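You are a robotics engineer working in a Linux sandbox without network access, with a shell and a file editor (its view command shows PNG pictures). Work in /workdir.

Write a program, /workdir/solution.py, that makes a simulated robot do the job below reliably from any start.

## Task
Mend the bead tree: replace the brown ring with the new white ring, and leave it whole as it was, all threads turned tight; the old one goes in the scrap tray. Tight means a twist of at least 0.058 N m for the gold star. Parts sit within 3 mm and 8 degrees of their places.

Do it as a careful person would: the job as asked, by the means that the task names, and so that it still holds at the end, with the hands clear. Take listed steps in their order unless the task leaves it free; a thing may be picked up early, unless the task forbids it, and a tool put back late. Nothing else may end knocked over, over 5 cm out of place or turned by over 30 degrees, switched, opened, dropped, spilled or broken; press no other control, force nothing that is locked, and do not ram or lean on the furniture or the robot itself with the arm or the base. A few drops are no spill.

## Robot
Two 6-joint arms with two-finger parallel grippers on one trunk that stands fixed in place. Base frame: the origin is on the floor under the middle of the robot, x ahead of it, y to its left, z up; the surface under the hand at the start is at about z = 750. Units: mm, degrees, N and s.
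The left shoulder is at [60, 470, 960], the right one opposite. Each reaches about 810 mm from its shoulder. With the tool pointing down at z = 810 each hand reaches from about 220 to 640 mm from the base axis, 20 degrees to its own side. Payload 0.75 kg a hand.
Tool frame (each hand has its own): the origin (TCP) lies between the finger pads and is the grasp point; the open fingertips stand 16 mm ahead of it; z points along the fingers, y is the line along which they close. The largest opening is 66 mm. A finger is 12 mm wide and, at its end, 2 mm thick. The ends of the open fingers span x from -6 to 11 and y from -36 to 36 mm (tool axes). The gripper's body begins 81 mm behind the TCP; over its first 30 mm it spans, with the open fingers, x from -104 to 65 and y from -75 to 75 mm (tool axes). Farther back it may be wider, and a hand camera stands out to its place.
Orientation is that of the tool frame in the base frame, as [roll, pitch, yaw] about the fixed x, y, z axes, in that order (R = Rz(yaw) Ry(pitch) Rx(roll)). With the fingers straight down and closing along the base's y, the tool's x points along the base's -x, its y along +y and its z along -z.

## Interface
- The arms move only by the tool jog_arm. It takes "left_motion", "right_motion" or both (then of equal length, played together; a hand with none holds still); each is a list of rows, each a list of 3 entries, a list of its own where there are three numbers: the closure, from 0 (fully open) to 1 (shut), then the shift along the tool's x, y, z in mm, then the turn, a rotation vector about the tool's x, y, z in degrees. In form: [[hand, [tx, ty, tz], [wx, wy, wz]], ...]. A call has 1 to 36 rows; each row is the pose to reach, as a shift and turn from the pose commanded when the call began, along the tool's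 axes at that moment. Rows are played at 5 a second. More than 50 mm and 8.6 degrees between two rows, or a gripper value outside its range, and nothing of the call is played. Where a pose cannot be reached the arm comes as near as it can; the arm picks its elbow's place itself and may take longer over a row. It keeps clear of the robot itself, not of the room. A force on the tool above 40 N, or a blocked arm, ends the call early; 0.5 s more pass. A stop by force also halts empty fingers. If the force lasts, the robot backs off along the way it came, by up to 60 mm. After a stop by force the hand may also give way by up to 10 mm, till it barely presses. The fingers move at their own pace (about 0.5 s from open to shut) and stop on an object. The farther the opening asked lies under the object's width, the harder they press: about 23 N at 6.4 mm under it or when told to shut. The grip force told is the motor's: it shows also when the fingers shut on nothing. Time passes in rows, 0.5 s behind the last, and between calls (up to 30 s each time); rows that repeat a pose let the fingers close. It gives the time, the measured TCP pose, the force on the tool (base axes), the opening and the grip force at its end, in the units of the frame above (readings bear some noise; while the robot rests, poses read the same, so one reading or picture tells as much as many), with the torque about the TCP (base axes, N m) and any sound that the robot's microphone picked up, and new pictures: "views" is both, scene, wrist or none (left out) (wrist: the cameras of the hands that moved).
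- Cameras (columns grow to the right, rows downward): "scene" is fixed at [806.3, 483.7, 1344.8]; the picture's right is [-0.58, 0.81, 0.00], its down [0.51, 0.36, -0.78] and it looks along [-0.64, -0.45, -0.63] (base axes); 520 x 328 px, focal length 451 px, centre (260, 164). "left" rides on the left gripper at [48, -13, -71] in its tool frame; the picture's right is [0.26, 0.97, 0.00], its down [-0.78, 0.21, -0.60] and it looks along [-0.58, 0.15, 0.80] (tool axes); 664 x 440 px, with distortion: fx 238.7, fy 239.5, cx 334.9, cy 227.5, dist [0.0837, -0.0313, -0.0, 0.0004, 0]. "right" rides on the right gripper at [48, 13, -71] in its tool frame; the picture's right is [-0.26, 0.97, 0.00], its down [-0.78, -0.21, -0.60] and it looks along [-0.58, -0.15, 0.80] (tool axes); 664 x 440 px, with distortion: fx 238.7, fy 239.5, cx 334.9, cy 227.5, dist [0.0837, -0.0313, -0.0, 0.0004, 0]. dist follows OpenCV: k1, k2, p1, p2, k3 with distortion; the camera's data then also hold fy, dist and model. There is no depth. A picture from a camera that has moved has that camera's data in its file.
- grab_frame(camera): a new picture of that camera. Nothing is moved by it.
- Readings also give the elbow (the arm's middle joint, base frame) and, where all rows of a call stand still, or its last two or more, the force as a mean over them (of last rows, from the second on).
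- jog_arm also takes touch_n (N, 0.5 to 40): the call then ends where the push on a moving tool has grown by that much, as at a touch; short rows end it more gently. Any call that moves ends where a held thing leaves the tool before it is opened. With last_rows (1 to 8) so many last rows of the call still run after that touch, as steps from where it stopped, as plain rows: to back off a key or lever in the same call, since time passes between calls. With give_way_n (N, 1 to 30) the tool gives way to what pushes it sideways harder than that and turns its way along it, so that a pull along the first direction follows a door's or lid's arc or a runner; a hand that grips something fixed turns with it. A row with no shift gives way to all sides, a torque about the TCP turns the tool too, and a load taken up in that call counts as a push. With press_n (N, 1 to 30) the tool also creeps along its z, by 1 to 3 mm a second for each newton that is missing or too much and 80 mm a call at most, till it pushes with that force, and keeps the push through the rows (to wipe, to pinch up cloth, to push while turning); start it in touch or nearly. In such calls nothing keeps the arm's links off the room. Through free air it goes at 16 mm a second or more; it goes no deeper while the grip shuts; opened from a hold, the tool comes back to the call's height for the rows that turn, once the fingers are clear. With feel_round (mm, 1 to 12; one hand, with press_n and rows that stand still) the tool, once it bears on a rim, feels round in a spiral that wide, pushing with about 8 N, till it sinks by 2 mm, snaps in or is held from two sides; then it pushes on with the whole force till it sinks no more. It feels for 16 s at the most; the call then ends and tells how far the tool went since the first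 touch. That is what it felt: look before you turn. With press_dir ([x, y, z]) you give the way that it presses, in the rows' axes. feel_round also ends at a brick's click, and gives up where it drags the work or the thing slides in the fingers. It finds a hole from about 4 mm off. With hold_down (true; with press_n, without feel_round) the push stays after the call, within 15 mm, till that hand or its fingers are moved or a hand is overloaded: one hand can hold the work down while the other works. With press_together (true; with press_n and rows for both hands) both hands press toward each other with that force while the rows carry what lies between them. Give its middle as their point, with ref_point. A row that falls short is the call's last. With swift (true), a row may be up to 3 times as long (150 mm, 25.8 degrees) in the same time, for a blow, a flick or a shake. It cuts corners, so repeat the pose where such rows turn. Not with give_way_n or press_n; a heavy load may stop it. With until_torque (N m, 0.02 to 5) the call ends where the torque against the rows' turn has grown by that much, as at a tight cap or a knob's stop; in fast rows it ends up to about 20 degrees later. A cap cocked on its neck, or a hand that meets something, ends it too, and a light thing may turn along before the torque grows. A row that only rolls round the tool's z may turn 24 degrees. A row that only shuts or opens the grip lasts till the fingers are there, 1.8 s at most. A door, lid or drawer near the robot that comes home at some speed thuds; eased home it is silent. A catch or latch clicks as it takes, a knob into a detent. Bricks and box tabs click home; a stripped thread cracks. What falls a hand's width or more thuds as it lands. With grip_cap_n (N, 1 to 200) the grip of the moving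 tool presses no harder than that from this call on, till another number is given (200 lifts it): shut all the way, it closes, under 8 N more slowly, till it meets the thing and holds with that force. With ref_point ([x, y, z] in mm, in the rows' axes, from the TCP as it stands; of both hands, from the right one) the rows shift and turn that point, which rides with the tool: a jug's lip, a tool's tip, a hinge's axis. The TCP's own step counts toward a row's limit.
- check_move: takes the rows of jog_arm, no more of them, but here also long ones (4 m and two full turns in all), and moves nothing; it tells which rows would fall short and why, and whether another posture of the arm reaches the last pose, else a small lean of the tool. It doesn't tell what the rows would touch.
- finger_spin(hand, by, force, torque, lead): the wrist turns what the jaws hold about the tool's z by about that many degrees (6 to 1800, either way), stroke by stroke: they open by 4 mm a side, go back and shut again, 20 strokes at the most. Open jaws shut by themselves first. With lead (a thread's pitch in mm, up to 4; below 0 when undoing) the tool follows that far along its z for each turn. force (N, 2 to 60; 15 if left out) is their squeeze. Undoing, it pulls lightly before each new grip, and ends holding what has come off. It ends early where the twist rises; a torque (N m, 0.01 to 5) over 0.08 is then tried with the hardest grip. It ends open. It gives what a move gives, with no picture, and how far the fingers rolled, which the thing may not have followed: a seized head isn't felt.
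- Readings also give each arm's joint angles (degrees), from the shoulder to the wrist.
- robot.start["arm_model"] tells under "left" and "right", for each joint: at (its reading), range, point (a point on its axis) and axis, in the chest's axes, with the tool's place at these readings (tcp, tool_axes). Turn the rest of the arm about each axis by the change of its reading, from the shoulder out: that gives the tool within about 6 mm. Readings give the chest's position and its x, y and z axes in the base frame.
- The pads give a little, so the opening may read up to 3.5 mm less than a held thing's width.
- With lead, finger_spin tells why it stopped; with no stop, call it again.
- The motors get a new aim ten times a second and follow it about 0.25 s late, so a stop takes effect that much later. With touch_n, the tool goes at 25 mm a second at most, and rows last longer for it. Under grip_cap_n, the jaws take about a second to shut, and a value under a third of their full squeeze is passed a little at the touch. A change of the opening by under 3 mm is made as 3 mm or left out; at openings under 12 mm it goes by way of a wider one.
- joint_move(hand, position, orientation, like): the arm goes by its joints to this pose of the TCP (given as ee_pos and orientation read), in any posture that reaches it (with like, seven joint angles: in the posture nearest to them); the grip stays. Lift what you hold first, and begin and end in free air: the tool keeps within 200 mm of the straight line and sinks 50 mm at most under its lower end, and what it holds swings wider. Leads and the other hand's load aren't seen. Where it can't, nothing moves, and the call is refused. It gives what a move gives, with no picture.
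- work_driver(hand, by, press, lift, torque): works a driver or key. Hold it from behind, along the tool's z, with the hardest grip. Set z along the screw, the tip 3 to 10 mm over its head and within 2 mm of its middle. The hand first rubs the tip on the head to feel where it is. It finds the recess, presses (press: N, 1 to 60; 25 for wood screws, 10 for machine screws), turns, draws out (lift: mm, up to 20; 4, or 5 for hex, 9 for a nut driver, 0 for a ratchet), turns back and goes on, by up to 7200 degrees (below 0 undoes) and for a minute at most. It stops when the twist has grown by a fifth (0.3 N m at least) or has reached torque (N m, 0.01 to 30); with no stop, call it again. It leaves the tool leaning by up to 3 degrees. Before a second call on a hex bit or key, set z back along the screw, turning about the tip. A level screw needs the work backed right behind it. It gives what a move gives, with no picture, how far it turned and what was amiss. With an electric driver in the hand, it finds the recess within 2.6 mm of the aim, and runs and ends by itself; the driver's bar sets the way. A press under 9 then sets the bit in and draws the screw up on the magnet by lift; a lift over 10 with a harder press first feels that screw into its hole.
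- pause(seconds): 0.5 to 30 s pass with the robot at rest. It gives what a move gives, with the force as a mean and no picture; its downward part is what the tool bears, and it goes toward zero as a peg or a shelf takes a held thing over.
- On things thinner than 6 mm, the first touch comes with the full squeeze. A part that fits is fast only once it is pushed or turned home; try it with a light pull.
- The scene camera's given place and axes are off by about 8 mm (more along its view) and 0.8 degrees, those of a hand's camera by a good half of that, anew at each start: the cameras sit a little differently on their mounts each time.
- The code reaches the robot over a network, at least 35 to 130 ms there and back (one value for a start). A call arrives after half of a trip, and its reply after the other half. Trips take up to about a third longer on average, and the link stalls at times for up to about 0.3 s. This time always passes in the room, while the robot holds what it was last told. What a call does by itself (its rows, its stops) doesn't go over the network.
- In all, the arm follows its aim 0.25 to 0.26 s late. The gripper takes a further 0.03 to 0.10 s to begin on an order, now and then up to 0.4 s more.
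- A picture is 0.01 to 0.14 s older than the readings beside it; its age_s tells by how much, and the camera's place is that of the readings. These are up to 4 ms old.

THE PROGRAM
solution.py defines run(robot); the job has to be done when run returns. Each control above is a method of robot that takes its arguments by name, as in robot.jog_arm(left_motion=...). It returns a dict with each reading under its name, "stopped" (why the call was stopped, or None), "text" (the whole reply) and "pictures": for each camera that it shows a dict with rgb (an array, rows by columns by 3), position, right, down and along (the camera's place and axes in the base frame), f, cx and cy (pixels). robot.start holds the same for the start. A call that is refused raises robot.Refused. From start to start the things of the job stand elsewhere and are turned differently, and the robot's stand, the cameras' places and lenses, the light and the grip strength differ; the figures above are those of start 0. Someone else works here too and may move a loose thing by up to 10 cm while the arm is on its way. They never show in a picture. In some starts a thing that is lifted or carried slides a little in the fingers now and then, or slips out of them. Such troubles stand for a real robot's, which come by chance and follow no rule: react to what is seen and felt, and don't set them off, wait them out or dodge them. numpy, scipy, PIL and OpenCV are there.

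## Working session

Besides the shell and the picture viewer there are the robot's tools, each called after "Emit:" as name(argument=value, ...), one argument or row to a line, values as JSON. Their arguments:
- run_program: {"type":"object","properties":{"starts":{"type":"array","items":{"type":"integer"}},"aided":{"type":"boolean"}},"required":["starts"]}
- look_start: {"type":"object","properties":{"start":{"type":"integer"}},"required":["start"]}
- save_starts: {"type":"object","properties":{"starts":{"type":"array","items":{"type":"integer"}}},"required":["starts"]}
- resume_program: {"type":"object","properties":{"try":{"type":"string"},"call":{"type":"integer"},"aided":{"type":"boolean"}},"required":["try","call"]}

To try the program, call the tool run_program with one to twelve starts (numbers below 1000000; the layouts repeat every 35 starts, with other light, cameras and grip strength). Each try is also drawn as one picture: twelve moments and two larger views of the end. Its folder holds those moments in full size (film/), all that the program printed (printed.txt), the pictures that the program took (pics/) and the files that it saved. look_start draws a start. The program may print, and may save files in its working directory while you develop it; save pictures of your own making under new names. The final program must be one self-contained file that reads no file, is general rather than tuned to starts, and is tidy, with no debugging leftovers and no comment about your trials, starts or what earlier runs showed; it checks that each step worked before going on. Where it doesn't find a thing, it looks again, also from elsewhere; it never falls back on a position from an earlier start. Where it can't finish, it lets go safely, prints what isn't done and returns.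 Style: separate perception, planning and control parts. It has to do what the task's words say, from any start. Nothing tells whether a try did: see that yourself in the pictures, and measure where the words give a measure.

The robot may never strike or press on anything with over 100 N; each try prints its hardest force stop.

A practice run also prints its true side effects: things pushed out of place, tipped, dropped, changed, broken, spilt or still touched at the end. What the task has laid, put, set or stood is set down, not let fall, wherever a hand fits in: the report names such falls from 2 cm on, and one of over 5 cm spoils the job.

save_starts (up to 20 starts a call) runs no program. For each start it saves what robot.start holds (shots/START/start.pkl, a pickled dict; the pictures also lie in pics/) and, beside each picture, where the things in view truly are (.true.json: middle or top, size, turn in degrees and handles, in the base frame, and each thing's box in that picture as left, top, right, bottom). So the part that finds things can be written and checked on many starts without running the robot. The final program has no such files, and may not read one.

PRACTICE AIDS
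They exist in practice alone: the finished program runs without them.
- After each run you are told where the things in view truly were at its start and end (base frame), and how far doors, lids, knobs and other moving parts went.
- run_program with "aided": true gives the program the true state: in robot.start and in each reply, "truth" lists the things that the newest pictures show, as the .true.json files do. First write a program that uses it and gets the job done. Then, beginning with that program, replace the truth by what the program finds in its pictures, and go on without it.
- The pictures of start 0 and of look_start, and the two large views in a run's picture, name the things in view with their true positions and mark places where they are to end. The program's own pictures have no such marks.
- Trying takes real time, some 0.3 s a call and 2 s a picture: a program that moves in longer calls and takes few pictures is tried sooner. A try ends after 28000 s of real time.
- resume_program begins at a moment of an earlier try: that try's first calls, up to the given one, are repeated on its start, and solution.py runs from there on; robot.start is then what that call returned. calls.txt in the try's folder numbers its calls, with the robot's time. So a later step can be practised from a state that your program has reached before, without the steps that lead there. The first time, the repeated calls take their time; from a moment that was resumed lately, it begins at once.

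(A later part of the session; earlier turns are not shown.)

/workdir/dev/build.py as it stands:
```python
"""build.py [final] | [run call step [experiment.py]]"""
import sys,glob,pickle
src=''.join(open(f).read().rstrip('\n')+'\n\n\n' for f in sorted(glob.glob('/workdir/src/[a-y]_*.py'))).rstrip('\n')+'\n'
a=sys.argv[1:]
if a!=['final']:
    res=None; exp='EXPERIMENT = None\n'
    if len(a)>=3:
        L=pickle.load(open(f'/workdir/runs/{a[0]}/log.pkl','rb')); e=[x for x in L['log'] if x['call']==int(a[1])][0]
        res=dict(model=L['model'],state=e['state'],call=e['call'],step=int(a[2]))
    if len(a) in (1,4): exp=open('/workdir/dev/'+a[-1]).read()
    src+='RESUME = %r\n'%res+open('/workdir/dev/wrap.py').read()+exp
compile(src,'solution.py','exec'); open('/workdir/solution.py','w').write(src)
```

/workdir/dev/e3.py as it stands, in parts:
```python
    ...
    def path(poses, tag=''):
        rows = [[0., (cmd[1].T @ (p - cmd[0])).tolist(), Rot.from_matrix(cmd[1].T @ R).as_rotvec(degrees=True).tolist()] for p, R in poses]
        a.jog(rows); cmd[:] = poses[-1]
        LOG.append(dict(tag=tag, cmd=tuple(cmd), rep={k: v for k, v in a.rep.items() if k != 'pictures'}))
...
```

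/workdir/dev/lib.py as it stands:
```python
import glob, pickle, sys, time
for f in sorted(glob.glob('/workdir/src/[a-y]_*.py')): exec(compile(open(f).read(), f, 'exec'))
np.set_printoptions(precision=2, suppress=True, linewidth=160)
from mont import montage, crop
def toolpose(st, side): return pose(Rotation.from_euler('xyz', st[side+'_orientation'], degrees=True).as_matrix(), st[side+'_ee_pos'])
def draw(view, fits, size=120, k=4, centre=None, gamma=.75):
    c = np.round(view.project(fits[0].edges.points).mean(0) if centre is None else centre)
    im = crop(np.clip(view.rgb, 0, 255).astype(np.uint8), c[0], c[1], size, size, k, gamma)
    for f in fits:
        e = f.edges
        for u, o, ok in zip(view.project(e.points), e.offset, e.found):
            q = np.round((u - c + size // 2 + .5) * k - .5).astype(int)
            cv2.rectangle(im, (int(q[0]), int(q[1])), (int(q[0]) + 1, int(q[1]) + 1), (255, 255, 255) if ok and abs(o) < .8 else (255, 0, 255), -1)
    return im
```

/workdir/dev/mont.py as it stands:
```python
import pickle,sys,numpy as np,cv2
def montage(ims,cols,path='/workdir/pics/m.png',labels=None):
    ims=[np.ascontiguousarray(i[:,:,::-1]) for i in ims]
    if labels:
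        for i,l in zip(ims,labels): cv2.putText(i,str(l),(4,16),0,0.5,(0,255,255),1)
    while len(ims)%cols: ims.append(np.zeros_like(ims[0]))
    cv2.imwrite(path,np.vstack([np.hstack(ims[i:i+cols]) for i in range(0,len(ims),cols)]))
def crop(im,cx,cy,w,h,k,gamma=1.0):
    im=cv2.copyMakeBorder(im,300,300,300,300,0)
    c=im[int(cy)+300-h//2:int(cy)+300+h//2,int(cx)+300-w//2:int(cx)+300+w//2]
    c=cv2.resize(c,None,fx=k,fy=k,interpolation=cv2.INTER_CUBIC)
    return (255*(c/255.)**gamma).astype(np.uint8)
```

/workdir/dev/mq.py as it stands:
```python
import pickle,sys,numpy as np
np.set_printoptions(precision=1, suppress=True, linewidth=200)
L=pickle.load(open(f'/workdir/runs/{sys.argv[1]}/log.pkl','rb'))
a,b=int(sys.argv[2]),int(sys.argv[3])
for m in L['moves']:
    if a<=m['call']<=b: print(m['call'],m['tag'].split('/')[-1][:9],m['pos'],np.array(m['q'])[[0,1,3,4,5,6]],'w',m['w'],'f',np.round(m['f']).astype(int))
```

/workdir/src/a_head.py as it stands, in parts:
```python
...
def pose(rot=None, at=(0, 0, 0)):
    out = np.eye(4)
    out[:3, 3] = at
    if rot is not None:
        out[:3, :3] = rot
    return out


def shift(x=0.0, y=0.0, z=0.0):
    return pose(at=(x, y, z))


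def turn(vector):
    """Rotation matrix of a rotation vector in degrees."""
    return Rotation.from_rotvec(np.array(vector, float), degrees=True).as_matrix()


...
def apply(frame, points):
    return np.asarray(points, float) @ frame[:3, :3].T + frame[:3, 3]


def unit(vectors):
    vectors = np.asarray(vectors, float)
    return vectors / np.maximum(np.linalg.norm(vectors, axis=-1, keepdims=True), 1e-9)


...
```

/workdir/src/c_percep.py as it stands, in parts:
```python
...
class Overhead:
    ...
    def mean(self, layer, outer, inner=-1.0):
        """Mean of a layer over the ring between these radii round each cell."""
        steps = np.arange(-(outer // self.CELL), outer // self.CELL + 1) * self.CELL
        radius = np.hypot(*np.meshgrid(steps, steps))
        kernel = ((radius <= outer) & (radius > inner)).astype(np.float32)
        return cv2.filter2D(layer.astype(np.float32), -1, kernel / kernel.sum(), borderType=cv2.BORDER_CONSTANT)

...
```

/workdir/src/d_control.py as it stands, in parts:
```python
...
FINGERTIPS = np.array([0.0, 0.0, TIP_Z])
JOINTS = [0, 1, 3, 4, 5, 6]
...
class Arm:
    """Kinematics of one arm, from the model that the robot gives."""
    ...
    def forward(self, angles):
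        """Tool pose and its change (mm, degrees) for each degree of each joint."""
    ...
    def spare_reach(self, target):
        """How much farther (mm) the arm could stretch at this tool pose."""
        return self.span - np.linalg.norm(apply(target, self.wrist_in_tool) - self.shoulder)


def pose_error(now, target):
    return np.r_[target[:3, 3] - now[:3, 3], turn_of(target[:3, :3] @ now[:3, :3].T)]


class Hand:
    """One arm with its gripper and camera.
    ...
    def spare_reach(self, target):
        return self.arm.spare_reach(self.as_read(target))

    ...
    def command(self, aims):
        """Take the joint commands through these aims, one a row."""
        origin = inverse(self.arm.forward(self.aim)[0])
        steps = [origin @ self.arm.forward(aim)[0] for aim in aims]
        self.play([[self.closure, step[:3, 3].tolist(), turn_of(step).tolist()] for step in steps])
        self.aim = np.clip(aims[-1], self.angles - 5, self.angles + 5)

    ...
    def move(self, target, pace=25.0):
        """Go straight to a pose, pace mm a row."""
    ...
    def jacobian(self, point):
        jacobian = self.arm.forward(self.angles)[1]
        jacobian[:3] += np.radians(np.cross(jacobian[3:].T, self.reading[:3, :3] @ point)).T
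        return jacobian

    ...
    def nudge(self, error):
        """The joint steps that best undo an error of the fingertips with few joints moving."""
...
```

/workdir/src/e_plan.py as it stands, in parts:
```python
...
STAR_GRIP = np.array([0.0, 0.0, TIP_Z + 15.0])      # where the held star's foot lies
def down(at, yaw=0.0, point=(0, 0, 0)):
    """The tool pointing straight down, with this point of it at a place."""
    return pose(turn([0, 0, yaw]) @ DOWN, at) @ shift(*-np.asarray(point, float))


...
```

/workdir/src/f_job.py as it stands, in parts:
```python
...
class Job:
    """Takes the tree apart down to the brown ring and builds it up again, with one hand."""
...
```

```bash
cd /workdir; cat dev/e5.py dev/e6.py | cut -c1-200; for r in 009 010; do echo == $r; cut -c1-150 runs/${r}_start1/printed.txt | sed -E 's/ +/ /g' | head -60; done
```

```text
def run(robot):
    try: go(robot)
    finally: save()
def go(robot):
    h, r = begin(robot, 90); tree = r.frame
    goal = down(tree[:3, 3] + [0, 0, 40.5 + 16 + TIP_Z], 90)
    h.move(shift(z=25) @ goal); h.move(goal, 6); print(h.settle(goal), goal[:3, 3]); h.rest(); show(h)
    h.jaws(0, 4); show(h, 'shut'); snap(h, 'shut')
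    h.roll(-20); tot = -20
    for i in range(40):
        h.take_in(robot.jog_arm(left_motion=[[1., [0, 0, 0], [0, 0, 2.]]] * 5)); tot += 2
        print(tot, 'q6 %.1f' % h.angles[5], h.torque[2], h.opening, tr(h.reply, 'gold star', 'black marble plinth')[-75:], h.reply.get('sound', ''))
        if 'crack' in h.reply['text']: print(h.reply['text'])
    print(h.reply['text'][-500:])
    h.jaws(45); show(h); print(tr(h.reply, 'gold star', 'black marble plinth')); snap(h, 'after')
def run(robot):
    try: go(robot)
    finally: save()
def go(robot):
    h, r = begin(robot, 90); tree = r.frame
    goal = down(tree[:3, 3] + [0, 0, 40.5 + 15 + TIP_Z], 90)
    h.move(shift(z=25) @ goal); h.move(goal, 6); print(h.settle(goal), goal[:3, 3]); h.rest(); show(h)
    h.jaws(0, 4); show(h, 'shut')
    def st(tag):
        a, b = truth(h.reply, 'gold star'), truth(h.reply, 'black marble plinth')
        show(h, tag); print('      rel', wrap(a['yaw'] - b['yaw']), 'plinth', b['centre'], b['yaw'], b['tilt'])
    h.take_in(robot.jog_arm(left_motion=[[1., [0, 0, 0], [0, 0, 0]]] * 10, press_n=10, hold_down=True)); st('press')
    h.roll(-25, 3, press_n=10, hold_down=True); st('undo')
    for tq in (.02, .04, .06, .08, .11, .15, .2, .3):
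        h.roll(100, 3, press_n=10, hold_down=True, until_torque=tq); st('tq %.2f' % tq)
        h.roll(-30, 3, press_n=10, hold_down=True); st('   back')
    h.jaws(45); st('open'); snap(h, 'after')
== 009
mount [ 47.89 -11.07 -70.3 ] 0.9535714285714286
True [392.18 75.85 855.43]
 t15 [393. 75.1 855.5] ax [ 0.14 -0. ] F [ 5.1 -7.2 0.9] T [0.16 0.06 0.1 ] w 45.1 g 0.0 q6 140 
shut t16 [392.8 75.1 855.4] ax [ 0.04 -0.11] F [ 0.3 -2.1 0. ] T [-0.03 -0.12 0.04] w 5.5 g 33.0 q6 140 
press t19 [393.6 74.5 855.3] ax [ 0.44 -0.5 ] F [ 0.6 -0.2 13. ] T [0.34 0.19 0.06] w 5.5 g 33.3 q6 140 
 rel 0.0 plinth [391.0, 69.0, 793.0] -90.0 0
undo t21 [393.9 74.3 855.2] ax [ 0.73 -0.6 ] F [-4.5 6. 13.5] T [ 0.18 0.29 -0.11] w 5.5 g 33.0 q6 165 
 rel 24.0 plinth [391.0, 69.0, 793.0] -90.0 0
tq 0.02 t26 [394.1 73.6 855. ] ax [ 0.76 -0.73] F [ 1.9 -2. 0.4] T [-0.02 -0.14 -0.16] w 5.5 g 32.9 q6 131 stopped in row 13 (left hand): the torqu
 rel -9.0 plinth [392.0, 68.0, 793.0] -90.0 0
 back t29 [395.3 72.8 855.2] ax [ 1.3 -1.33] F [-8.4 9.2 7.4] T [-0.2 -0.14 -0.18] w 5.5 g 33.1 q6 161 
 rel 20.0 plinth [393.0, 67.0, 793.0] -90.0 0
tq 0.04 t35 [396. 72.4 854.7] ax [ 1.42 -1.67] F [ 2.3 -2.6 1.4] T [ 0.02 -0.02 -0.2 ] w 5.5 g 33.7 q6 126 stopped in row 13 (left hand): the torqu
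 rel -13.0 plinth [394.0, 67.0, 793.0] -91.0 0
 back t37 [397.8 70.5 854.6] ax [ 2.03 -2.39] F [-1.5 2.3 13.7] T [ 0.23 0.29 -0.14] w 5.5 g 32.6 q6 156 
 rel 17.0 plinth [396.0, 65.0, 793.0] -91.0 0
tq 0.06 t43 [398.1 70. 854.3] ax [ 2.14 -2.73] F [ 1.9 -3. 1.6] T [ 0.05 0. -0.19] w 5.5 g 32.6 q6 123 stopped in row 12 (left hand): the torqu
 rel -15.0 plinth [397.0, 65.0, 793.0] -91.0 0
 back t45 [400.1 68.5 853.9] ax [ 2.64 -3.4 ] F [-8.2 10.6 9.7] T [-0.06 0.04 -0.15] w 5.5 g 32.9 q6 153 
 rel 14.0 plinth [398.0, 63.0, 793.0] -91.0 0
tq 0.08 t52 [401. 67.6 853.7] ax [ 2.82 -3.68] F [ 1.7 -4.1 0.6] T [ 0.12 0.08 -0.21] w 5.5 g 33.3 q6 120 stopped in row 13 (left hand): the torqu
 rel -18.0 plinth [399.0, 62.0, 793.0] -92.0 0
 back t54 [403. 65.7 853.2] ax [ 3.41 -4.32] F [-8.1 10.3 8.6] T [-0.11 0.07 -0.15] w 5.5 g 32.5 q6 150 
 rel 11.0 plinth [401.0, 60.0, 793.0] -91.0 0
tq 0.11 t61 [403.8 64.8 853. ] ax [ 3.46 -4.63] F [-1.6 2.8 1.3] T [ 0.19 0.07 -0.15] w 5.9 g 32.3 q6 108 stopped in row 16 (left hand): the torqu
 rel -28.0 plinth [403.0, 59.0, 793.0] -93.0 0
 back t64 [406.7 62.9 852.8] ax [ 4.17 -5.44] F [-5.5 7.1 10.3] T [-0.04 0.21 -0.13] w 5.9 g 32.8 q6 138 
 rel -1.0 plinth [405.0, 57.0, 793.0] -91.0 0
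tq 0.15 t71 [406.8 61.9 853.1] ax [ 4.04 -5.7 ] F [-2.2 2.7 0.7] T [ 0.27 -0.02 -0.2 ] w 6.3 g 33.4 q6 96 stopped in row 17 (left hand): the torque
 rel -42.0 plinth [406.0, 56.0, 793.0] -92.0 0
 back t74 [411. 60.1 852.8] ax [ 5. -6.56] F [-1.4 3.2 13.1] T [ 0.21 0.29 -0.24] w 5.9 g 33.0 q6 126 
 rel -14.0 plinth [410.0, 54.0, 793.0] -90.0 0
tq 0.20 t80 [411.2 59. 852.8] ax [ 4.8 -6.87] F [-2.4 2.7 1.2] T [ 0.39 -0.02 -0.09] w 6.7 g 33.3 q6 87 stopped in row 15 (left hand): the torque
 rel -50.0 plinth [411.0, 53.0, 793.0] -91.0 0
 back t82 [416.3 57.9 852.7] ax [ 5.72 -7.49] F [-5.4 7.3 11.6] T [ 0.21 0.13 -0.25] w 6.3 g 33.1 q6 117 
 rel -26.0 plinth [416.0, 53.0, 793.0] -87.0 0
tq 0.30 t88 [418. 55.7 852.8] ax [ 5.86 -8.19] F [-1.2 2.6 1.5] T [ 0.41 0.01 -0.11] w 6.7 g 33.0 q6 79 stopped in row 15 (left hand): the torque
 rel -58.0 plinth [419.0, 50.0, 793.0] -91.0 0
 back t90 [425.3 55.7 852.6] ax [ 6.9 -8.81] F [-4.3 8. 12.7] T [ 0.67 0.4 -0.31] w 7.0 g 33.5 q6 108 
 rel -36.0 plinth [426.0, 52.0, 793.0] -85.0 0
open t91 [423.3 54.6 842.1] ax [ 6.1 -8.55] F [-0.8 2.4 2.2] T [ 0.19 -0.01 -0.15] w 44.8 g 0.1 q6 109 
 rel -35.0 plinth [426.0, 52.0, 793.0] -85.0 0
== 010
mount [ 47.9 -11.05 -70.31] 0.9571428571428572
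3 gold star [391.0, 69.0, 847.0] y-92.0 t0 lift 1.0 gold star [391.0, 68.0, 848.0] y-91.0 t0 | black mar [391.0, 69.0, 794.0] y-83.0 t0
4 gold star [390.0, 69.0, 847.0] y87.0 t1 lift 0.1 gold star [389.0, 71.0, 847.0] y88.0 t0 | black mar [389.0, 71.0, 793.0] y-80.0 t0
5 gold star [391.0, 70.0, 847.0] y-93.0 t0 lift 0.1 gold star [391.0, 70.0, 847.0] y-92.0 t0 | black mar [391.0, 70.0, 793.0] y-80.0 t0
6 gold star [392.0, 70.0, 848.0] y87.0 t0 lift 0.0 gold star [392.0, 69.0, 848.0] y87.0 t0 | black mar [392.0, 69.0, 793.0] y-80.0 t0
7 gold star [391.0, 69.0, 848.0] y-93.0 t1 lift 0.5 gold star [390.0, 70.0, 849.0] y-93.0 t0 | black mar [390.0, 71.0, 793.0] y-79.0 t0
8 gold star [390.0, 70.0, 849.0] y87.0 t1 lift 0.1 gold star [389.0, 71.0, 849.0] y88.0 t1 | black mar [390.0, 71.0, 793.0] y-79.0 t1
9 gold star [392.0, 70.0, 849.0] y-92.0 t0 lift 0.5 gold star [392.0, 70.0, 849.0] y-92.0 t0 | black mar [391.0, 70.0, 793.0] y-79.0 t0
10 gold star [392.0, 69.0, 849.0] y88.0 t0 lift 0.4 gold star [391.0, 70.0, 849.0] y88.0 t0 | black mar [391.0, 70.0, 793.0] y-79.0 t0
11 gold star [392.0, 70.0, 850.0] y-93.0 t0 lift 0.2 gold star [391.0, 71.0, 850.0] y-92.0 t0 | black mar [391.0, 71.0, 793.0] y-78.0 t0
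12 gold star [391.0, 71.0, 850.0] y88.0 t1 lift 0.9 gold star [391.0, 71.0, 851.0] y88.0 t1 | black mar [391.0, 71.0, 793.0] y-78.0 t0
13 gold star [391.0, 70.0, 850.0] y-92.0 t1 lift 0.1 gold star [391.0, 70.0, 850.0] y-91.0 t1 | black mar [391.0, 71.0, 793.0] y-78.0 t0
14 gold star [391.0, 70.0, 850.0] y88.0 t1 lift 0.5 gold star [391.0, 70.0, 850.0] y89.0 t1 | black mar [391.0, 70.0, 793.0] y-78.0 t0
15 gold star [392.0, 69.0, 850.0] y-93.0 t1 lift 0.8 gold star [393.0, 67.0, 851.0] y-92.0 t1 | black mar [393.0, 68.0, 793.0] y-78.0 t0
16 gold star [391.0, 71.0, 850.0] y88.0 t0 lift 2.1 gold star [389.0, 72.0, 852.0] y88.0 t1 | black mar [390.0, 71.0, 793.0] y-78.0 t0
17 gold star [390.0, 69.0, 850.0] y-93.0 t0 lift 0.7 gold star [390.0, 70.0, 851.0] y-92.0 t0 | black mar [390.0, 69.0, 793.0] y-76.0 t0
18 gold star [390.0, 69.0, 850.0] y88.0 t0 lift 1.2 gold star [390.0, 70.0, 851.0] y88.0 t0 | black mar [390.0, 70.0, 793.0] y-76.0 t0
19 gold star [390.0, 70.0, 850.0] y-93.0 t1 lift 0.2 gold star [390.0, 70.0, 851.0] y-92.0 t1 | black mar [390.0, 70.0, 793.0] y-76.0 t0
20 gold star [391.0, 69.0, 850.0] y88.0 t0 lift 1.2 gold star [391.0, 69.0, 851.0] y89.0 t0 | black mar [390.0, 69.0, 793.0] y-76.0 t0
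21 gold star [391.0, 69.0, 850.0] y-92.0 t0 lift 2.2 gold star [391.0, 69.0, 852.0] y-91.0 t0 | black mar [391.0, 69.0, 793.0] y-76.0 t0
22 gold star [391.0, 69.0, 850.0] y88.0 t0 lift 2.7 gold star [391.0, 70.0, 852.0] y88.0 t1 | black mar [391.0, 69.0, 793.0] y-76.0 t0
23 gold star [391.0, 69.0, 850.0] y-92.0 t1 lift 1.6 gold star [391.0, 69.0, 851.0] y-92.0 t1 | black mar [391.0, 69.0, 793.0] y-76.0 t0
24 gold star [391.0, 69.0, 850.0] y87.0 t1 lift 1.4 gold star [391.0, 70.0, 851.0] y88.0 t0 | black mar [391.0, 69.0, 793.0] y-76.0 t0
25 gold star [391.0, 69.0, 850.0] y-92.0 t1 lift 1.1 gold star [391.0, 70.0, 851.0] y-92.0 t1 | black mar [391.0, 69.0, 793.0] y-76.0 t0
gold star [391.0, 70.0, 850.0] y-92.0 t0
134.9 [-0.3 1.3 -4.2] gold star [391.0, 70.0, 850.0] y-92.0 t0
135.8 [ 1.1 0.5 -5. ] gold star [391.0, 70.0, 850.0] y-92.0 t0
136.1 [ 2.3 -2.6 -5.4] gold star [391.0, 70.0, 850.0] y-92.0 t0
137.1 [ 0.6 1.2 -4.4] gold star [391.0, 70.0, 850.0] y-92.0 t0
137.4 [-0.7 2.4 -3.9] gold star [391.0, 70.0, 850.0] y-92.0 t0
137.5 [ 0.6 1.1 -4.9] gold star [391.0, 70.0, 850.0] y-92.0 t0
gold star [391.0, 70.0, 850.0] y-92.0 t0
small green bead ring [395.95 73.67 772.82] [-5.09 -2.23] 0.1834862385321101
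Traceback (most recent call last):
 File "solution.py", line 755, in run
 try: go(robot)
 ~~^^^^^^^
 File "solution.py", line 792, in go
 h.move(goal, 6); print(h.settle(goal)); h.rest(); show(h); snap(h, 'at ' + name)
 ~~~~~~~~^^^^^^
 File "solution.py", line 685, in settle
 self.follow(np.array([self.angles, self.angles + self.nudge(error, point)]))
 ~~~~~~~~~~~^^^^^^^^^^^^^^^^^^^^^^^^^^^^^^^^^^^^^^^^^^^^^^^^^^^^^^^^^^^^^^^^^
 File "solution.py", line 673, in follow
 self.command(aims, **options)
 ~~~~~~~~~~~~^^^^^^^^^^^^^^^^^
 File "solution.py", line 639, in command
 self.take_in(self.robot.jog_arm(**{f"{self.side}_motion": rows}, **options))
 ~~~~~~~~~~~~~~~~~~^^^^^^^^^^^^^^^^^^^^^^^^^^^^^^^^^^^^^^^^^^^^
Refused: row 1 steps farther than a row can; nothing moved
```

```bash
cd /workdir; cat dev/an_fric2.py; cat > dev/t3.py <<'EOF'
import sys; sys.path.insert(0,'dev')
exec(open('dev/lib.py').read())
L=pickle.load(open('runs/021_start15/log.pkl','rb')); arm=Arm(L['model'],'left')
print(arm.limits.T, arm.span, arm.wrist_in_tool); print(arm.axes)
rows=[l for l in open('runs/021_start15/printed.txt') if ' cmd ' in l]
M=L['moves'][-len(rows):]
import re
for l,m in list(zip(rows,M))[6:50]:
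    v=[float(x) for x in re.findall(r'-?\d+\.\d*',l)]
    cmd=np.array(v[:2]); got=np.array(v[2:7]); q=np.array(m['q'])[JOINTS]
    J=arm.forward(q)[1]; tau=np.degrees(J[:3].T@np.array(m['f']))/1000+J[3:].T@np.array(m['tq'])
    n=got[4]
    print(l[:5],'lead',cmd-got[1:3],'with noise',cmd+[n,-2*n]-got[1:3],'tau',tau)
EOF
python3 dev/t3.py
```

```text
from geo import *
exec(open('kin.py').read())
J6=[0,1,3,4,5,6]; DOWN=np.diag([-1.,1,-1])
L=pickle.load(open(f'/workdir/runs/005_start1/log.pkl','rb')); st=L[-1]; kin=Kin(st,'left'); L=L[:-1]
R0,p0=toolpose(st,'left'); E=R0@DOWN.T
qj=np.array([np.array(l['rep']['left_joint angles'])[J6] for l in L])
qc=np.array([kin.ik(p0+E@(l['cmd'][0]-p0),E@l['cmd'][1],q) for l,q in zip(L,qj)])
qr=np.array([kin.ik(*toolpose(l['rep'],'left')[::-1],q) for l,q in zip(L,qj)])
tau=np.array([kin.fk(q)[2].T@np.r_[np.array(l['rep']['left_ft_force'])*180/np.pi/1000,l['rep']['left_wrist_torque']] for l,q in zip(L,qj)])
h=len(L)//2
for sl in (slice(2,h-1),slice(h+2,2*h-1)):
    e=(qc-qr)[sl]; print('max',e.max(0),'min',e.min(0))
    for j in range(6):
        k=np.polyfit(e[:,j],tau[sl,j],1); print(j,'tau/deg',k,'res',np.std(np.polyval(k,e[:,j])-tau[sl,j]).round(3))
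for i in list(range(0,72)): print(i,qc[i]-qc[1],qr[i]-qc[1],qc[i]-qr[i],tau[i])
[[-175. -104.    2. -175. -105. -175.]
 [ 175.   70.  178.  175.  126.  175.]] 605.8069071171267 [  -0.14    0.   -199.75]
[[ 0.    0.   -1.  ]
 [ 0.78  0.62  0.  ]
 [ 0.78  0.62  0.  ]
 [-0.62  0.78  0.01]
 [ 0.78  0.62 -0.  ]
 [ 0.01 -0.02  1.  ]]
still lead [ 0.05 -0.05] with noise [ 0.09 -0.13] tau [-0.3  -0.55 -1.65 -0.04 -1.66 -0.1 ]
still lead [ 0.05 -0.05] with noise [ 0.09 -0.13] tau [-0.33 -0.45 -1.53 -0.08 -1.57 -0.13]
elbow lead [-0.07 -0.18] with noise [-0.37  0.42] tau [ 0.36 -1.7  -3.99  0.29 -3.67 -0.07]
elbow lead [-0.13 -1.  ] with noise [-0.62 -0.02] tau [ 0.4   1.43  0.12  0.14 -0.77  0.02]
elbow lead [-0.24 -0.89] with noise [-0.91  0.45] tau [-0.41 -1.62 -5.06  0.08 -4.92  0.02]
elbow lead [ 0.08 -0.54] with noise [ 0.23 -0.84] tau [ 0.08  2.37  3.05 -0.13  2.11 -0.  ]
elbow lead [-0.12 -0.26] with noise [-0.42  0.34] tau [ 0.33 -2.16 -4.51  0.32 -3.95  0.04]
elbow lead [-0.06 -0.64] with noise [-0.15 -0.46] tau [ 0.1   0.99  0.13  0.01 -0.5  -0.01]
elbow lead [-0.06 -0.49] with noise [-0.45  0.29] tau [-0.49 -2.05 -4.44  0.06 -3.96  0.06]
elbow lead [-0.05 -0.85] with noise [-0.53  0.11] tau [-0.43 -0.24 -2.42  0.   -2.73  0.08]
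elbow lead [ 0.03 -1.12] with noise [-0.24 -0.58] tau [ 0.44  1.14 -0.01  0.12 -0.66 -0.01]
elbow lead [ 0.06 -0.92] with noise [-0.42  0.04] tau [-0.26 -0.44 -1.92  0.01 -1.95  0.06]
elbow lead [ 0.23 -1.06] with noise [ 0.12 -0.84] tau [ 0.22  3.12  3.6  -0.15  2.34  0.02]
elbow lead [ 0.12 -0.94] with noise [-0.48  0.26] tau [-0.86 -1.35 -3.28 -0.1  -3.05  0.04]
elbow lead [ 0.23 -1.38] with noise [-0.29 -0.34] tau [-0.15  1.35  0.62 -0.13 -0.13 -0.  ]
elbow lead [ 0.12 -1.43] with noise [-0.79  0.39] tau [-0.88 -1.77 -5.12 -0.04 -4.98  0.04]
elbow lead [ 0.07 -0.9 ] with noise [-0.55  0.34] tau [-0.27 -2.19 -4.73  0.15 -4.24  0.02]
elbow lead [ 0.03 -0.71] with noise [-0.6   0.55] tau [-0.63 -1.61 -4.3   0.   -4.04  0.01]
elbow lead [ 0.25 -1.21] with noise [ 0.16 -1.03] tau [ 0.17  2.28  2.75 -0.08  1.82  0.03]
elbow lead [ 0.36 -1.04] with noise [ 0.09 -0.5 ] tau [ 0.49  1.06  0.35  0.13 -0.18  0.02]
elbow lead [ 0.17 -0.74] with noise [-0.41  0.42] tau [-0.71 -1.75 -4.35 -0.03 -4.06  0.07]
elbow lead [ 0.12 -0.05] with noise [0.03 0.13] tau [-0.27 -2.12 -3.91  0.14 -3.38  0.02]
elbow lead [ 0.26 -1.43] with noise [-0.11 -0.69] tau [ 0.04  1.07  0.32  0.01 -0.25  0.05]
elbow lead [ 0.05 -1.19] with noise [-0.67  0.25] tau [-0.25 -1.77 -4.9   0.18 -4.64  0.06]
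elbow lead [ 0.6  -1.53] with noise [ 0.24 -0.81] tau [ 0.13  2.51  3.18 -0.15  2.23  0.  ]
shoul lead [ 0.34 -0.73] with noise [-0.14  0.23] tau [-1.36 -2.06 -4.14 -0.21 -3.65  0.09]
shoul lead [ 0.54 -1.52] with noise [-0.37  0.3 ] tau [-0.98 -2.01 -4.62 -0.12 -4.15  0.02]
shoul lead [ 0.87 -2.24] with noise [-0.31  0.12] tau [ 0.56  2.17  1.47  0.08  0.39 -0.01]
shoul lead [ 1.35 -1.52] with noise [ 0.93 -0.68] tau [ 0.75  2.55  5.04  0.04  4.34 -0.01]
shoul lead [ 1.52 -1.74] with noise [0.51 0.28] tau [-0.07 -0.49 -0.56  0.02 -0.4   0.02]
shoul lead [ 1.04 -1.32] with noise [0.33 0.1 ] tau [-0.48 -1.99 -3.1  -0.   -2.4   0.  ]
shoul lead [ 0.86 -1.54] with noise [ 0.6  -1.02] tau [ 0.29  2.29  3.35 -0.05  2.52  0.05]
shoul lead [ 0.57 -1.04] with noise [ 0.29 -0.48] tau [-0.2  -0.25 -1.59  0.04 -1.67  0.03]
shoul lead [ 0.16 -1.62] with noise [-0.72  0.14] tau [-0.97 -1.77 -5.44 -0.03 -5.28  0.06]
shoul lead [ 0.13 -1.32] with noise [-0.06 -0.94] tau [ 0.04  3.23  2.91 -0.18  1.43  0.01]
shoul lead [-0.13 -1.11] with noise [-0.64 -0.09] tau [-0.57 -2.13 -5.34  0.1  -4.96  0.03]
shoul lead [-0.17 -1.22] with noise [-0.77 -0.02] tau [-0.62 -1.99 -5.2   0.03 -4.88  0.02]
shoul lead [-0.16 -1.64] with noise [-0.55 -0.86] tau [-0.03  3.28  2.13 -0.17  0.49 -0.02]
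shoul lead [ 1.03 -1.23] with noise [0.41 0.01] tau [0.13 0.12 0.08 0.06 0.02 0.04]
shoul lead [ 1.84 -1.75] with noise [0.79 0.35] tau [ 0.29 -2.1  -2.02  0.28 -1.06  0.01]
shoul lead [-0.43 -0.79] with noise [-0.55 -0.55] tau [ 0.27  3.36  2.34 -0.06  0.71 -0.05]
roll  lead [-0.04 -1.23] with noise [-0.84  0.37] tau [-0.73 -1.3  -4.43 -0.17 -4.36 -0.17]
roll  lead [ 0.07 -1.42] with noise [-0.62 -0.04] tau [ 0.42  1.67  0.67  0.15 -0.27  0.14]
roll  lead [ 0.13 -0.95] with noise [-0.43  0.17] tau [-0.57 -0.65 -2.42 -0.21 -2.5  -0.14]
```

```bash
cd /workdir; cat > dev/t3.py <<'EOF'
import sys; sys.path.insert(0,'dev')
exec(open('dev/lib.py').read())
L=pickle.load(open('runs/021_start15/log.pkl','rb')); arm=Arm(L['model'],'left')
rows=[l for l in open('runs/021_start15/printed.txt') if ' cmd ' in l]
M=L['moves'][-len(rows):]
import re
X=[];Y=[];N=[];T=[]
for l,m in list(zip(rows,M))[8:]:
    v=[float(x) for x in re.findall(r'-?\d+\.\d*',l)]
    cmd=np.array(v[:2]); got=np.array(v[2:7]); q=np.array(m['q'])[JOINTS]
    tool,J=arm.forward(q); w=apply(tool,arm.wrist_in_tool)
    Jw=J[:3]+np.radians(np.cross(J[3:].T,w-tool[:3,3])).T
    X.append(np.degrees(Jw.T@np.array(m['f']))[:3]/1000); Y.append(cmd-got[1:3]); N.append(got[4]); T.append(J[3:].T@np.array(m['tq']))
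X,Y,N,T=map(np.array,(X,Y,N,T))
for k in (1,2):
    A=np.c_[Y,N,np.ones(len(N))]; c=np.linalg.lstsq(A,X[:,k],rcond=None)[0]; print('tau',k,c,'res',np.std(A@c-X[:,k]),'sd',X[:,k].std(), X[:,k].min(),X[:,k].max())
    A=np.c_[Y,N,T[:,4],np.ones(len(N))]; c=np.linalg.lstsq(A,X[:,k],rcond=None)[0]; print('tau',k,c,'res',np.std(A@c-X[:,k]))
print(X[:,0].std(), T.std(0))
# whole-run distribution of torques after free moves
for run in ('020_start15','020_start11'):
    L=pickle.load(open(f'runs/{run}/log.pkl','rb')); arm=Arm(L['model'],'left'); out=[]; prev=None
    for m in L['moves']:
        q=np.array(m['q'])[JOINTS]; tool,J=arm.forward(q); w=apply(tool,arm.wrist_in_tool)
        Jw=J[:3]+np.radians(np.cross(J[3:].T,w-tool[:3,3])).T
        if prev is not None and m['w']>20: out.append(np.r_[(q-prev)[:3],np.degrees(Jw.T@np.array(m['f']))[:3]/1000])
        prev=q
    o=np.array(out)
    for k in range(3):
        print(run,k,'pos',np.percentile(o[o[:,k]>1,3+k],[10,50,90]),'neg',np.percentile(o[o[:,k]<-1,3+k],[10,50,90]),'all',np.percentile(o[:,3+k],[1,99]))
EOF
python3 dev/t3.py
```

```text
tau 1 [-2.46 -0.14 -2.17  1.07] res 0.34968736834542297 sd 1.1148889870839251 -1.759883405104602 3.4571018902625115
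tau 1 [-2.45 -0.23 -1.96  1.13  1.05] res 0.33867165973320174
tau 2 [-0.5  -1.61  2.18 -0.36] res 0.3528909104818412 sd 0.6868564902371814 -0.9631318824675766 1.641210929360418
tau 2 [-0.52 -1.37  1.67 -2.79 -0.32] res 0.28031288897075035
0.3256822872192995 [0.06 0.09 0.09 0.03 0.09 0.06]
020_start15 0 pos [-0.58 -0.33 -0.04] neg [-0.14  0.06  0.29] all [-0.85  0.73]
020_start15 1 pos [-2.02 -1.52 -1.03] neg [2.03 2.44 2.73] all [-2.15  3.51]
020_start15 2 pos [-1.19 -0.66  0.51] neg [-0.52  0.59  1.5 ] all [-1.17  1.65]
020_start11 0 pos [-0.84 -0.5  -0.32] neg [0.11 0.25 0.38] all [-0.81  0.94]
020_start11 1 pos [-2.3  -1.71 -1.26] neg [2.57 2.86 3.16] all [-2.34  3.15]
020_start11 2 pos [-1.23 -1.06 -0.16] neg [0.06 1.11 1.71] all [-1.39  1.77]
```

```bash
cd /workdir; python3 dev/mq.py 020_start11 145 186 | cut -c1-110; cat shots/0/pics/000_scene.true.json | python3 -c "
import json,sys
for t in json.load(sys.stdin)['things']: print(t['name'], t.get('centre'), t.get('size'))" | head -30
```

```text
145 unscrew [518.4, 140.6, 860.5] [ 36.4  50.4  48.3  -2.   81.6 169.8] w 39.5 f [12 -8 -1]
146 unscrew [518.2, 140.8, 862.9] [36.4 50.4 47.7 -2.  82.5 37.6] w 39.5 f [-7  3 -2]
148 unscrew [517.3, 141.0, 863.6] [36.4 50.6 47.3 -1.9 83.2 37.2] w 39.5 f [-17  13  -2]
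149 unscrew [518.4, 140.2, 863.4] [36.4 50.6 47.4 -1.9 82.7 37.8] w 39.5 f [1 0 3]
150 unscrew [515.9, 141.9, 861.2] [36.4 50.9 47.2 -1.8 83.6 37.9] w 39.5 f [-18  13  -2]
151 unscrew [516.9, 141.8, 860.9] [36.4 50.9 47.2 -1.9 83.3 37.8] w 39.5 f [-3  3 -1]
152 unscrew [518.4, 140.6, 865.1] [36.4 51.  46.3 -1.9 83.9 37.6] w 39.5 f [-10   6  -1]
153 unscrew [516.4, 141.6, 860.3] [36.4 51.5 46.3 -1.8 84.2 37.5] w 39.5 f [-5  4  2]
154 unscrew [517.1, 140.9, 862.4] [36.4 51.6 45.5 -1.7 84.7 37.5] w 39.5 f [-9  6  0]
155 unscrew [518.6, 139.5, 861.9] [36.4 51.5 45.8 -1.7 83.9 -9.1] w 39.5 f [11 -8  2]
156 unscrew [518.1, 140.5, 861.6] [36.4 51.5 45.9 -1.8 84.1 -9.4] w 5.5 f [10 -7  4]
157 turn_star [517.9, 140.7, 861.7] [36.4 51.1 46.7 -1.8 83.4 -9.3] w 5.5 f [ 4 -3 13]
158 turn_star [517.0, 141.9, 861.8] [ 36.3  51.4  46.1  -1.8  84.3 169.1] w 5.5 f [ 8 -6 18]
159 turn_star [516.8, 141.7, 861.7] [ 36.3  51.2  46.5  -1.8  84.  169.4] w 5.5 f [-1 -1  4]
160 unscrew [516.5, 142.1, 861.3] [ 36.3  51.2  46.6  -1.8  83.9 169.4] w 39.5 f [ 7 -7  3]
161 unscrew [514.0, 144.0, 856.5] [36.3 51.2 47.6 -1.8 83.7 37.4] w 39.5 f [-2  0 -1]
163 unscrew [513.9, 144.4, 856.8] [36.3 51.2 47.5 -2.  83.9 37.7] w 39.5 f [-16  13   0]
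164 unscrew [516.1, 141.8, 860.1] [36.4 51.7 45.9 -2.  84.8 37.4] w 39.5 f [-12   9   0]
165 unscrew [516.2, 142.1, 860.9] [36.4 51.8 45.6 -2.  85.  37.5] w 39.5 f [-10   8  -3]
166 unscrew [516.8, 141.6, 861.2] [36.4 51.8 45.6 -2.  84.8 37.8] w 39.5 f [-9  8 -4]
167 unscrew [518.3, 140.2, 862.7] [36.4 51.7 45.3 -2.  84.6 -9.6] w 39.5 f [ 2 -1 -1]
168 unscrew [518.5, 139.8, 862.8] [36.4 51.8 45.2 -1.9 84.5 -9.9] w 5.5 f [-7  5  0]
169 turn_star [518.6, 140.0, 862.8] [36.4 51.8 45.1 -1.9 84.6 -9.9] w 5.5 f [-2  1 12]
170 turn_star [518.4, 141.5, 863.2] [ 36.3  51.8  45.1  -1.9  85.  169.4] w 5.5 f [-7  6 12]
171 turn_star [517.9, 141.1, 864.0] [ 36.3  51.9  44.8  -1.8  85.4 169.3] w 5.5 f [-9  6  0]
172 unscrew [519.1, 140.1, 864.0] [ 36.3  51.9  44.8  -1.7  84.9 169.3] w 39.5 f [-2  1 -1]
173 unscrew [520.4, 139.4, 867.4] [36.3 51.9 44.  -1.8 85.3 37.1] w 39.5 f [1 0 0]
175 unscrew [520.0, 139.7, 862.7] [36.3 51.8 45.1 -1.9 84.3 37. ] w 39.5 f [ 7 -4  2]
176 unscrew [519.2, 140.0, 862.6] [36.4 51.8 45.1 -1.9 84.5 37.4] w 39.5 f [1 0 1]
177 unscrew [518.2, 139.1, 862.3] [36.4 51.8 45.1 -1.5 84.5 37.2] w 39.5 f [ 4 -2  2]
178 unscrew [517.7, 139.6, 862.3] [36.4 51.9 45.1 -1.5 84.8 37.2] w 39.5 f [-1  1  1]
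179 unscrew [518.4, 140.4, 862.1] [ 36.4  51.9  45.2  -1.9  84.7 -11. ] w 39.5 f [ 1 -1  1]
180 unscrew [518.7, 139.9, 862.2] [ 36.4  51.9  45.1  -1.8  84.6 -11.2] w 5.5 f [-3  2  0]
181 turn_star [518.9, 140.0, 862.3] [ 36.4  51.9  45.1  -2.1  84.6 -11.2] w 5.5 f [-3  4 13]
182 turn_star [518.9, 140.1, 862.2] [ 36.5  52.2  44.6  -2.2  85.  169.3] w 5.6 f [ 1 -1 14]
183 turn_star [518.8, 139.9, 862.1] [ 36.5  52.2  44.5  -2.3  85.  169.6] w 5.5 f [ 6 -5  3]
184 star_lift [517.9, 140.7, 865.0] [ 36.6  52.3  43.7  -2.4  86.3 169.5] w 5.5 f [-6  4 -5]
186 star_lift [520.1, 138.9, 865.2] [ 36.6  52.3  43.9  -2.4  85.3 169.5] w 5.5 f [ 6 -6  0]
large green bead ring [490.0, 170.0, 788.0] [57.0, 57.0, 9.0]
white ring [407.0, 318.0, 754.0] [49.0, 49.0, 9.0]
red bead ring [490.0, 170.0, 806.0] [41.0, 41.0, 9.0]
blue bead ring [490.0, 170.0, 815.0] [33.0, 33.0, 9.0]
small green bead ring [490.0, 170.0, 824.0] [26.0, 26.0, 9.0]
gold star [490.0, 170.0, 845.0] [29.0, 14.0, 33.0]
brown ring [490.0, 170.0, 797.0] [49.0, 49.0, 9.0]
scrap tray None [104.0, 84.0]
scrap tray [402.0, 128.0, 760.0] [110.0, 90.0, 20.0]
black marble plinth [490.0, 170.0, 793.0] [130.0, 46.0, 86.0]
bead spoon [585.0, 80.0, 757.0] [140.0, 29.0, 14.0]
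tare key [594.0, 409.0, 768.0] None
bead sorting dish [620.0, 220.0, 763.0] [108.0, 105.0, 25.0]
zip bag with fine gold chain [639.0, -158.0, 751.0] [64.0, 39.0, 2.0]
steel weighing cup [660.0, 325.0, 770.0] [76.0, 74.0, 41.0]
big-eye needle [734.0, 33.0, 860.0] [3.0, 4.0, 184.0]
```

```bash
cd /workdir; cat > dev/t4.py <<'EOF'
import sys,json; sys.path.insert(0,'dev')
exec(open('dev/lib.py').read())
def rect(t):
    c=np.array(t['centre'][:2]); s=np.array(t['size'][:2])/2; R=turn([0,0,t['yaw']])[:2,:2]
    return c,s,R
def dist(a,b,off):
    ca,sa,Ra=rect(a); cb,sb,Rb=rect(b)
    e=np.linspace(-1,1,21); P=np.vstack([np.c_[e,e*0+k] for k in(-1,1)]+[np.c_[e*0+k,e] for k in(-1,1)])*sa@Ra.T+ca+off
    if b['name']=='white ring': return np.linalg.norm(P-cb,axis=1).min()-25
    q=abs((P-cb)@Rb)-sb; return np.linalg.norm(np.maximum(q,0),axis=1).min()
for s in range(35):
    st=pickle.load(open(f'shots/{s}/start.pkl','rb')); T={}
    for f in glob.glob(f'shots/{s}/pics/*.true.json'):
        for t in json.load(open(f))['things']:
            if 'centre' in t and 'size' in t: T[t['name']]=t
    p=T.get('black marble plinth')
    if not p: print(s,'?'); continue
    at=np.r_[p['centre'][:2],829.]
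    arms=[Arm(st,x) for x in('left','right')]; sp=[a.spare_reach(down(at+[0,0,3],0,STAR_GRIP)) for a in arms]; a=arms[int(np.argmax(sp))]
    u=unit(a.shoulder[:2]-at[:2]); oth=[t for n,t in T.items() if 'ring' not in n and n not in('gold star','black marble plinth') or n=='white ring']
    free=next((d for d in range(0,125,5) if min(dist(p,t,u*d) for t in oth)<6),125); near=min(oth,key=lambda t:dist(p,t,u*free))
    print(s,at[:2].astype(int),'yaw',int(p['yaw']),'spare %.0f'%max(sp),'free',free,near['name'][:10] if free<125 else '',end=' | ' if s%2==0 else '\n')
EOF
python3 dev/t4.py
```

```text
0 [490 170] yaw -90 spare 72 free 15 scrap tray | 1 [390  70] yaw -90 spare 77 free 125 
2 [440  20] yaw -90 spare 8 free 35 white ring | 3 [490 170] yaw -90 spare 71 free 40 white ring
4 [390 120] yaw -90 spare 114 free 35 white ring | 5 [540 170] yaw -90 spare 30 free 125 
6 [390 120] yaw -90 spare 114 free 35 white ring | 7 [440  20] yaw -90 spare 8 free 100 white ring
8 [440  70] yaw -90 spare 44 free 125  | 9 [440  20] yaw -90 spare 8 free 25 scrap tray
10 [490  70] yaw -90 spare 10 free 125  | 11 [540 120] yaw -90 spare 3 free 125 
12 [390  70] yaw -90 spare 77 free 110 white ring | 13 [540 120] yaw -90 spare 3 free 100 white ring
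14 [440  70] yaw -90 spare 44 free 40 white ring | 15 [440  20] yaw -90 spare 8 free 35 white ring
16 [440  20] yaw -90 spare 8 free 125  | 17 [390  20] yaw -90 spare 38 free 125 
18 [390  20] yaw -90 spare 38 free 110 white ring | 19 [340 120] yaw -90 spare 146 free 90 white ring
20 [490  70] yaw -90 spare 10 free 55 white ring | 21 [390  70] yaw -90 spare 77 free 120 white ring
22 [490 170] yaw -90 spare 71 free 125  | 23 [440  20] yaw -90 spare 8 free 5 white ring
24 [440  20] yaw -90 spare 8 free 55 white ring | 25 [440 170] yaw -90 spare 111 free 125 
26 [440  70] yaw -90 spare 44 free 120 white ring | 27 [390  20] yaw -90 spare 38 free 65 white ring
28 [340  70] yaw -90 spare 107 free 60 white ring | 29 [390  70] yaw -90 spare 77 free 125 
30 [390  20] yaw -90 spare 38 free 50 scrap tray | 31 [440 120] yaw -90 spare 79 free 100 white ring
32 [440 170] yaw -90 spare 111 free 15 scrap tray | 33 [390  70] yaw -90 spare 77 free 70 white ring
34 [440 -30] yaw -90 spare 15 free 35 scrap tray | 
```

```bash
cd /workdir; cat > dev/exp.py <<'EOF'
def EXPERIMENT(robot):
    j = Job(robot); h = j.hand; rng = np.random.default_rng(1)
    h.move(shift(z=40) @ h.pose, 5.0); P = h.pose[:3, 3].copy()
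    def felt():
        J = h.jacobian(h.arm.wrist_in_tool); tq = np.degrees(J[:3, 1:3].T @ np.array(h.reply['left_ft_force'])) / 1000
        return -(tq - [0.5, 0.1]) / h.STIFFNESS
    old = Hand.follow; V = {}
    def follow(self, path):
        band = self.DEAD_BAND * (0.8 if len(path) > 2 else 1.0) * [1, V['b'], V['b'], 1, 1, 1]
        lead, leads = np.zeros(6), []
        for step in np.diff(path, axis=0):
            going = (abs(step) > 1e-3) & (abs(path - path[0]).max(axis=0) > 0.025)
            lead = np.where(going, np.sign(step) * band, lead); leads.append(lead)
        aims = list(path[1:] + leads)
        self.command([path[0] + leads[0]] + aims if len(aims) > 1 else aims)
        gain = np.full(6, 0.7 if len(path) > 2 else V['w']) * (lead != 0)
        if V['g']: gain[1:3] = 0.7 if len(path) > 2 else V['g']; lead[1:3] = felt()
        self.aim += gain * (self.angles + lead - self.aim)
    Hand.follow = follow
    variants = [dict(g=0, w=.7, b=1), dict(g=0, w=.3, b=1), dict(g=.3, w=.3, b=1), dict(g=.6, w=.3, b=1), dict(g=.3, w=.3, b=.7)]
    res = {}
    for base in (0, 1):
      for rep in range(5):
        for k, v in enumerate(variants):
            V.update(v); T = down(P + [*rng.normal(0, 2, 2), 0] + base * np.array([-22, 28, 0]))
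            h.move(shift(z=15) @ T, 8.); h.move(T, 5.); E = []
            for n in range(7):
                e = np.r_[apply(T, FINGERTIPS) - apply(h.pose, FINGERTIPS), pose_error(h.pose, T)[3:]]; E.append([np.linalg.norm(e[:2]), e[2], abs(e[3:5]).max()])
                if n < 6: h.follow(np.array([h.angles, h.angles + 0.8 * h.nudge(e)]))
            res.setdefault((base, k), []).append(E)
    for k, E in res.items():
        E = np.array(E); ok = (E[..., 0] < 1) & (abs(E[..., 1]) < 2) & (E[..., 2] < .8)
        print(k, 'first', np.sqrt((E[:, 0] ** 2).mean(0)), 'later', np.sqrt((E[:, 2:] ** 2).mean((0, 1))), 'ok %.2f' % ok[:, 1:].mean())
EOF
python3 dev/build.py 020_start15 124 1 exp.py
```

```text
(no output)
```

Emit:
resume_program(
  try="020_start15",
  call=124,
  aided=true,
)

```text
start 15: the program ran to its end; ended at 508 s after 401 calls; force stops 0; side effects: none; picture: runs/023_start15/film.png
truly, at the start (base frame, mm): large green bead ring middle [440.0, 20.0, 788.0], turned -90.0 degrees; white ring middle [371.0, 129.0, 754.0], turned 152.0 degrees; red bead ring middle [440.0, 20.0, 806.0], turned -90.0 degrees; blue bead ring middle [440.0, 20.0, 815.0], turned -90.0 degrees; small green bead ring middle [440.0, 20.0, 824.0], turned -90.0 degrees; gold star middle [440.0, 20.0, 845.0], turned -90.0 degrees; brown ring middle [440.0, 20.0, 797.0], turned -90.0 degrees; scrap tray top [360.0, -130.0, 754.0], turned -90.0 degrees; scrap tray middle [360.0, -130.0, 760.0], turned -90.0 degrees; black marble plinth middle [440.0, 20.0, 793.0], turned -90.0 degrees; bead spoon middle [535.0, -70.0, 757.0], turned -85.0 degrees; tare key middle [544.0, 259.0, 768.0], slid to -0.0 (shut 0.0, open 2.0); big-eye needle middle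 [684.0, -117.0, 860.0], turned -120.0 degrees; bead sorting dish middle [570.0, 70.0, 763.0], turned -90.0 degrees; zip bag with fine gold chain middle [589.0, -308.0, 751.0], turned -90.0 degrees; steel weighing cup middle [610.0, 175.0, 770.0], turned -90.0 degrees
truly, at the end (base frame, mm): large green bead ring middle [444.0, 21.0, 788.0], turned -90.0 degrees; white ring middle [371.0, 129.0, 754.0], turned 152.0 degrees; red bead ring middle [444.0, 21.0, 806.0], turned -90.0 degrees; blue bead ring middle [444.0, 21.0, 815.0], turned -90.0 degrees; small green bead ring middle [443.0, 21.0, 824.0], turned -90.0 degrees; gold star middle [444.0, 21.0, 848.0], turned 125.0 degrees; brown ring middle [444.0, 21.0, 797.0], turned -90.0 degrees; scrap tray top [360.0, -130.0, 754.0], turned -90.0 degrees; black marble plinth middle [444.0, 21.0, 793.0], turned -90.0 degrees; bead sorting dish middle [570.0, 70.0, 763.0], turned -90.0 degrees; bead spoon middle [535.0, -70.0, 757.0], turned -85.0 degrees; scrap tray middle [360.0, -130.0, 760.0], turned -90.0 degrees; steel weighing cup middle [610.0, 175.0, 770.0], turned -90.0 degrees; big-eye needle middle [684.0, -117.0, 860.0], turned -120.0 degrees; pearl stringing needle middle [692.0, -111.0, 831.0], turned -120.0 degrees; gram scale middle [598.0, 300.0, 761.0], turned -90.0 degrees
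truly, parts that move: tare key slides from 0 (shut) to 2 (open) mm: -0 at the start, -0 to -0 on the way, -0 at the end
(0, 0) first [1.08 4.05 0.37] later [1.13 4.03 0.33] ok 0.23
(0, 1) first [1.06 7.   0.38] later [0.85 4.21 0.34] ok 0.23
(0, 2) first [1.59 5.04 0.41] later [1.16 3.27 0.33] ok 0.20
(0, 3) first [1.32 7.69 0.52] later [1.44 4.03 0.49] ok 0.00
(0, 4) first [1.02 2.15 0.34] later [1.19 3.16 0.41] ok 0.33
(1, 0) first [1.61 4.18 0.39] later [0.96 0.97 0.33] ok 0.57
(1, 1) first [1.39 4.3  0.2 ] later [0.86 1.46 0.28] ok 0.40
(1, 2) first [1.33 4.32 0.31] later [0.81 0.59 0.18] ok 0.80
(1, 3) first [1.26 3.82 0.31] later [1.07 0.71 0.3 ] ok 0.53
(1, 4) first [1.72 3.26 0.29] later [1.03 0.99 0.27] ok 0.57
```

```bash
cd /workdir; cat >> dev/t4.py <<'EOF'
print(); print()
for s in (2,5,7,8,9,10,11,13,14,15,16,17,20,23,24,27,30,34):
    st=pickle.load(open(f'shots/{s}/start.pkl','rb')); T={}
    for f in glob.glob(f'shots/{s}/pics/*.true.json'):
        for t in json.load(open(f))['things']:
            if 'centre' in t and 'size' in t: T[t['name']]=t
    p=T['black marble plinth']; at=np.r_[p['centre'][:2],832.]; a=Arm(st,'right' if s==34 else 'left')
    oth=[t for n,t in T.items() if 'ring' not in n and n not in('gold star','black marble plinth') or n=='white ring']
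    best=(-99,)
    for ang in range(0,360,10):
        u=turn([0,0,ang])[:2,0]
        for d in range(0,75,5):
            if d and min(dist(p,t,u*d) for t in oth)<12: break
            sp=a.spare_reach(down(at+[*(u*d),0],0,STAR_GRIP)); best=max(best,(min(sp,50)-.05*d,round(sp),ang,d))
    print(s,best[1:],'ring',np.array(T['white ring']['centre'][:2])-at[:2],'tray',np.array(T['scrap tray']['centre'][:2])-at[:2])
EOF
python3 dev/t4.py | tail -18
```

```text
2 (54, 100, 55) ring [-74. -17.] tray [ -80. -150.]
5 (50, 150, 20) ring [-129.  195.] tray [ -80. -150.]
7 (52, 140, 45) ring [-100.  166.] tray [ -80. -150.]
8 (54, 150, 10) ring [ 41. 188.] tray [ -80. -150.]
9 (51, 90, 60) ring [-86. 175.] tray [-97.   4.]
10 (54, 140, 45) ring [ -9. 188.] tray [ -80. -150.]
11 (52, 150, 50) ring [-56. 208.] tray [ -80. -150.]
13 (52, 140, 50) ring [-134.   65.] tray [ -80. -150.]
14 (54, 150, 10) ring [-81.  59.] tray [ -80. -150.]
15 (50, 100, 50) ring [-69. 109.] tray [ -80. -150.]
16 (52, 130, 45) ring [-35. 195.] tray [ -80. -150.]
17 (53, 140, 15) ring [ 15. 137.] tray [ -80. -150.]
20 (53, 130, 45) ring [-93. 102.] tray [ -80. -150.]
23 (8, 350, 0) ring [ 4. 96.] tray [ -80. -150.]
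24 (51, 120, 45) ring [-87. 104.] tray [ -80. -150.]
27 (53, 140, 15) ring [-90.   3.] tray [ -80. -150.]
30 (53, 140, 15) ring [  5. 178.] tray [-109.   23.]
34 (53, 200, 45) ring [-24. 118.] tray [ -80. -150.]
```

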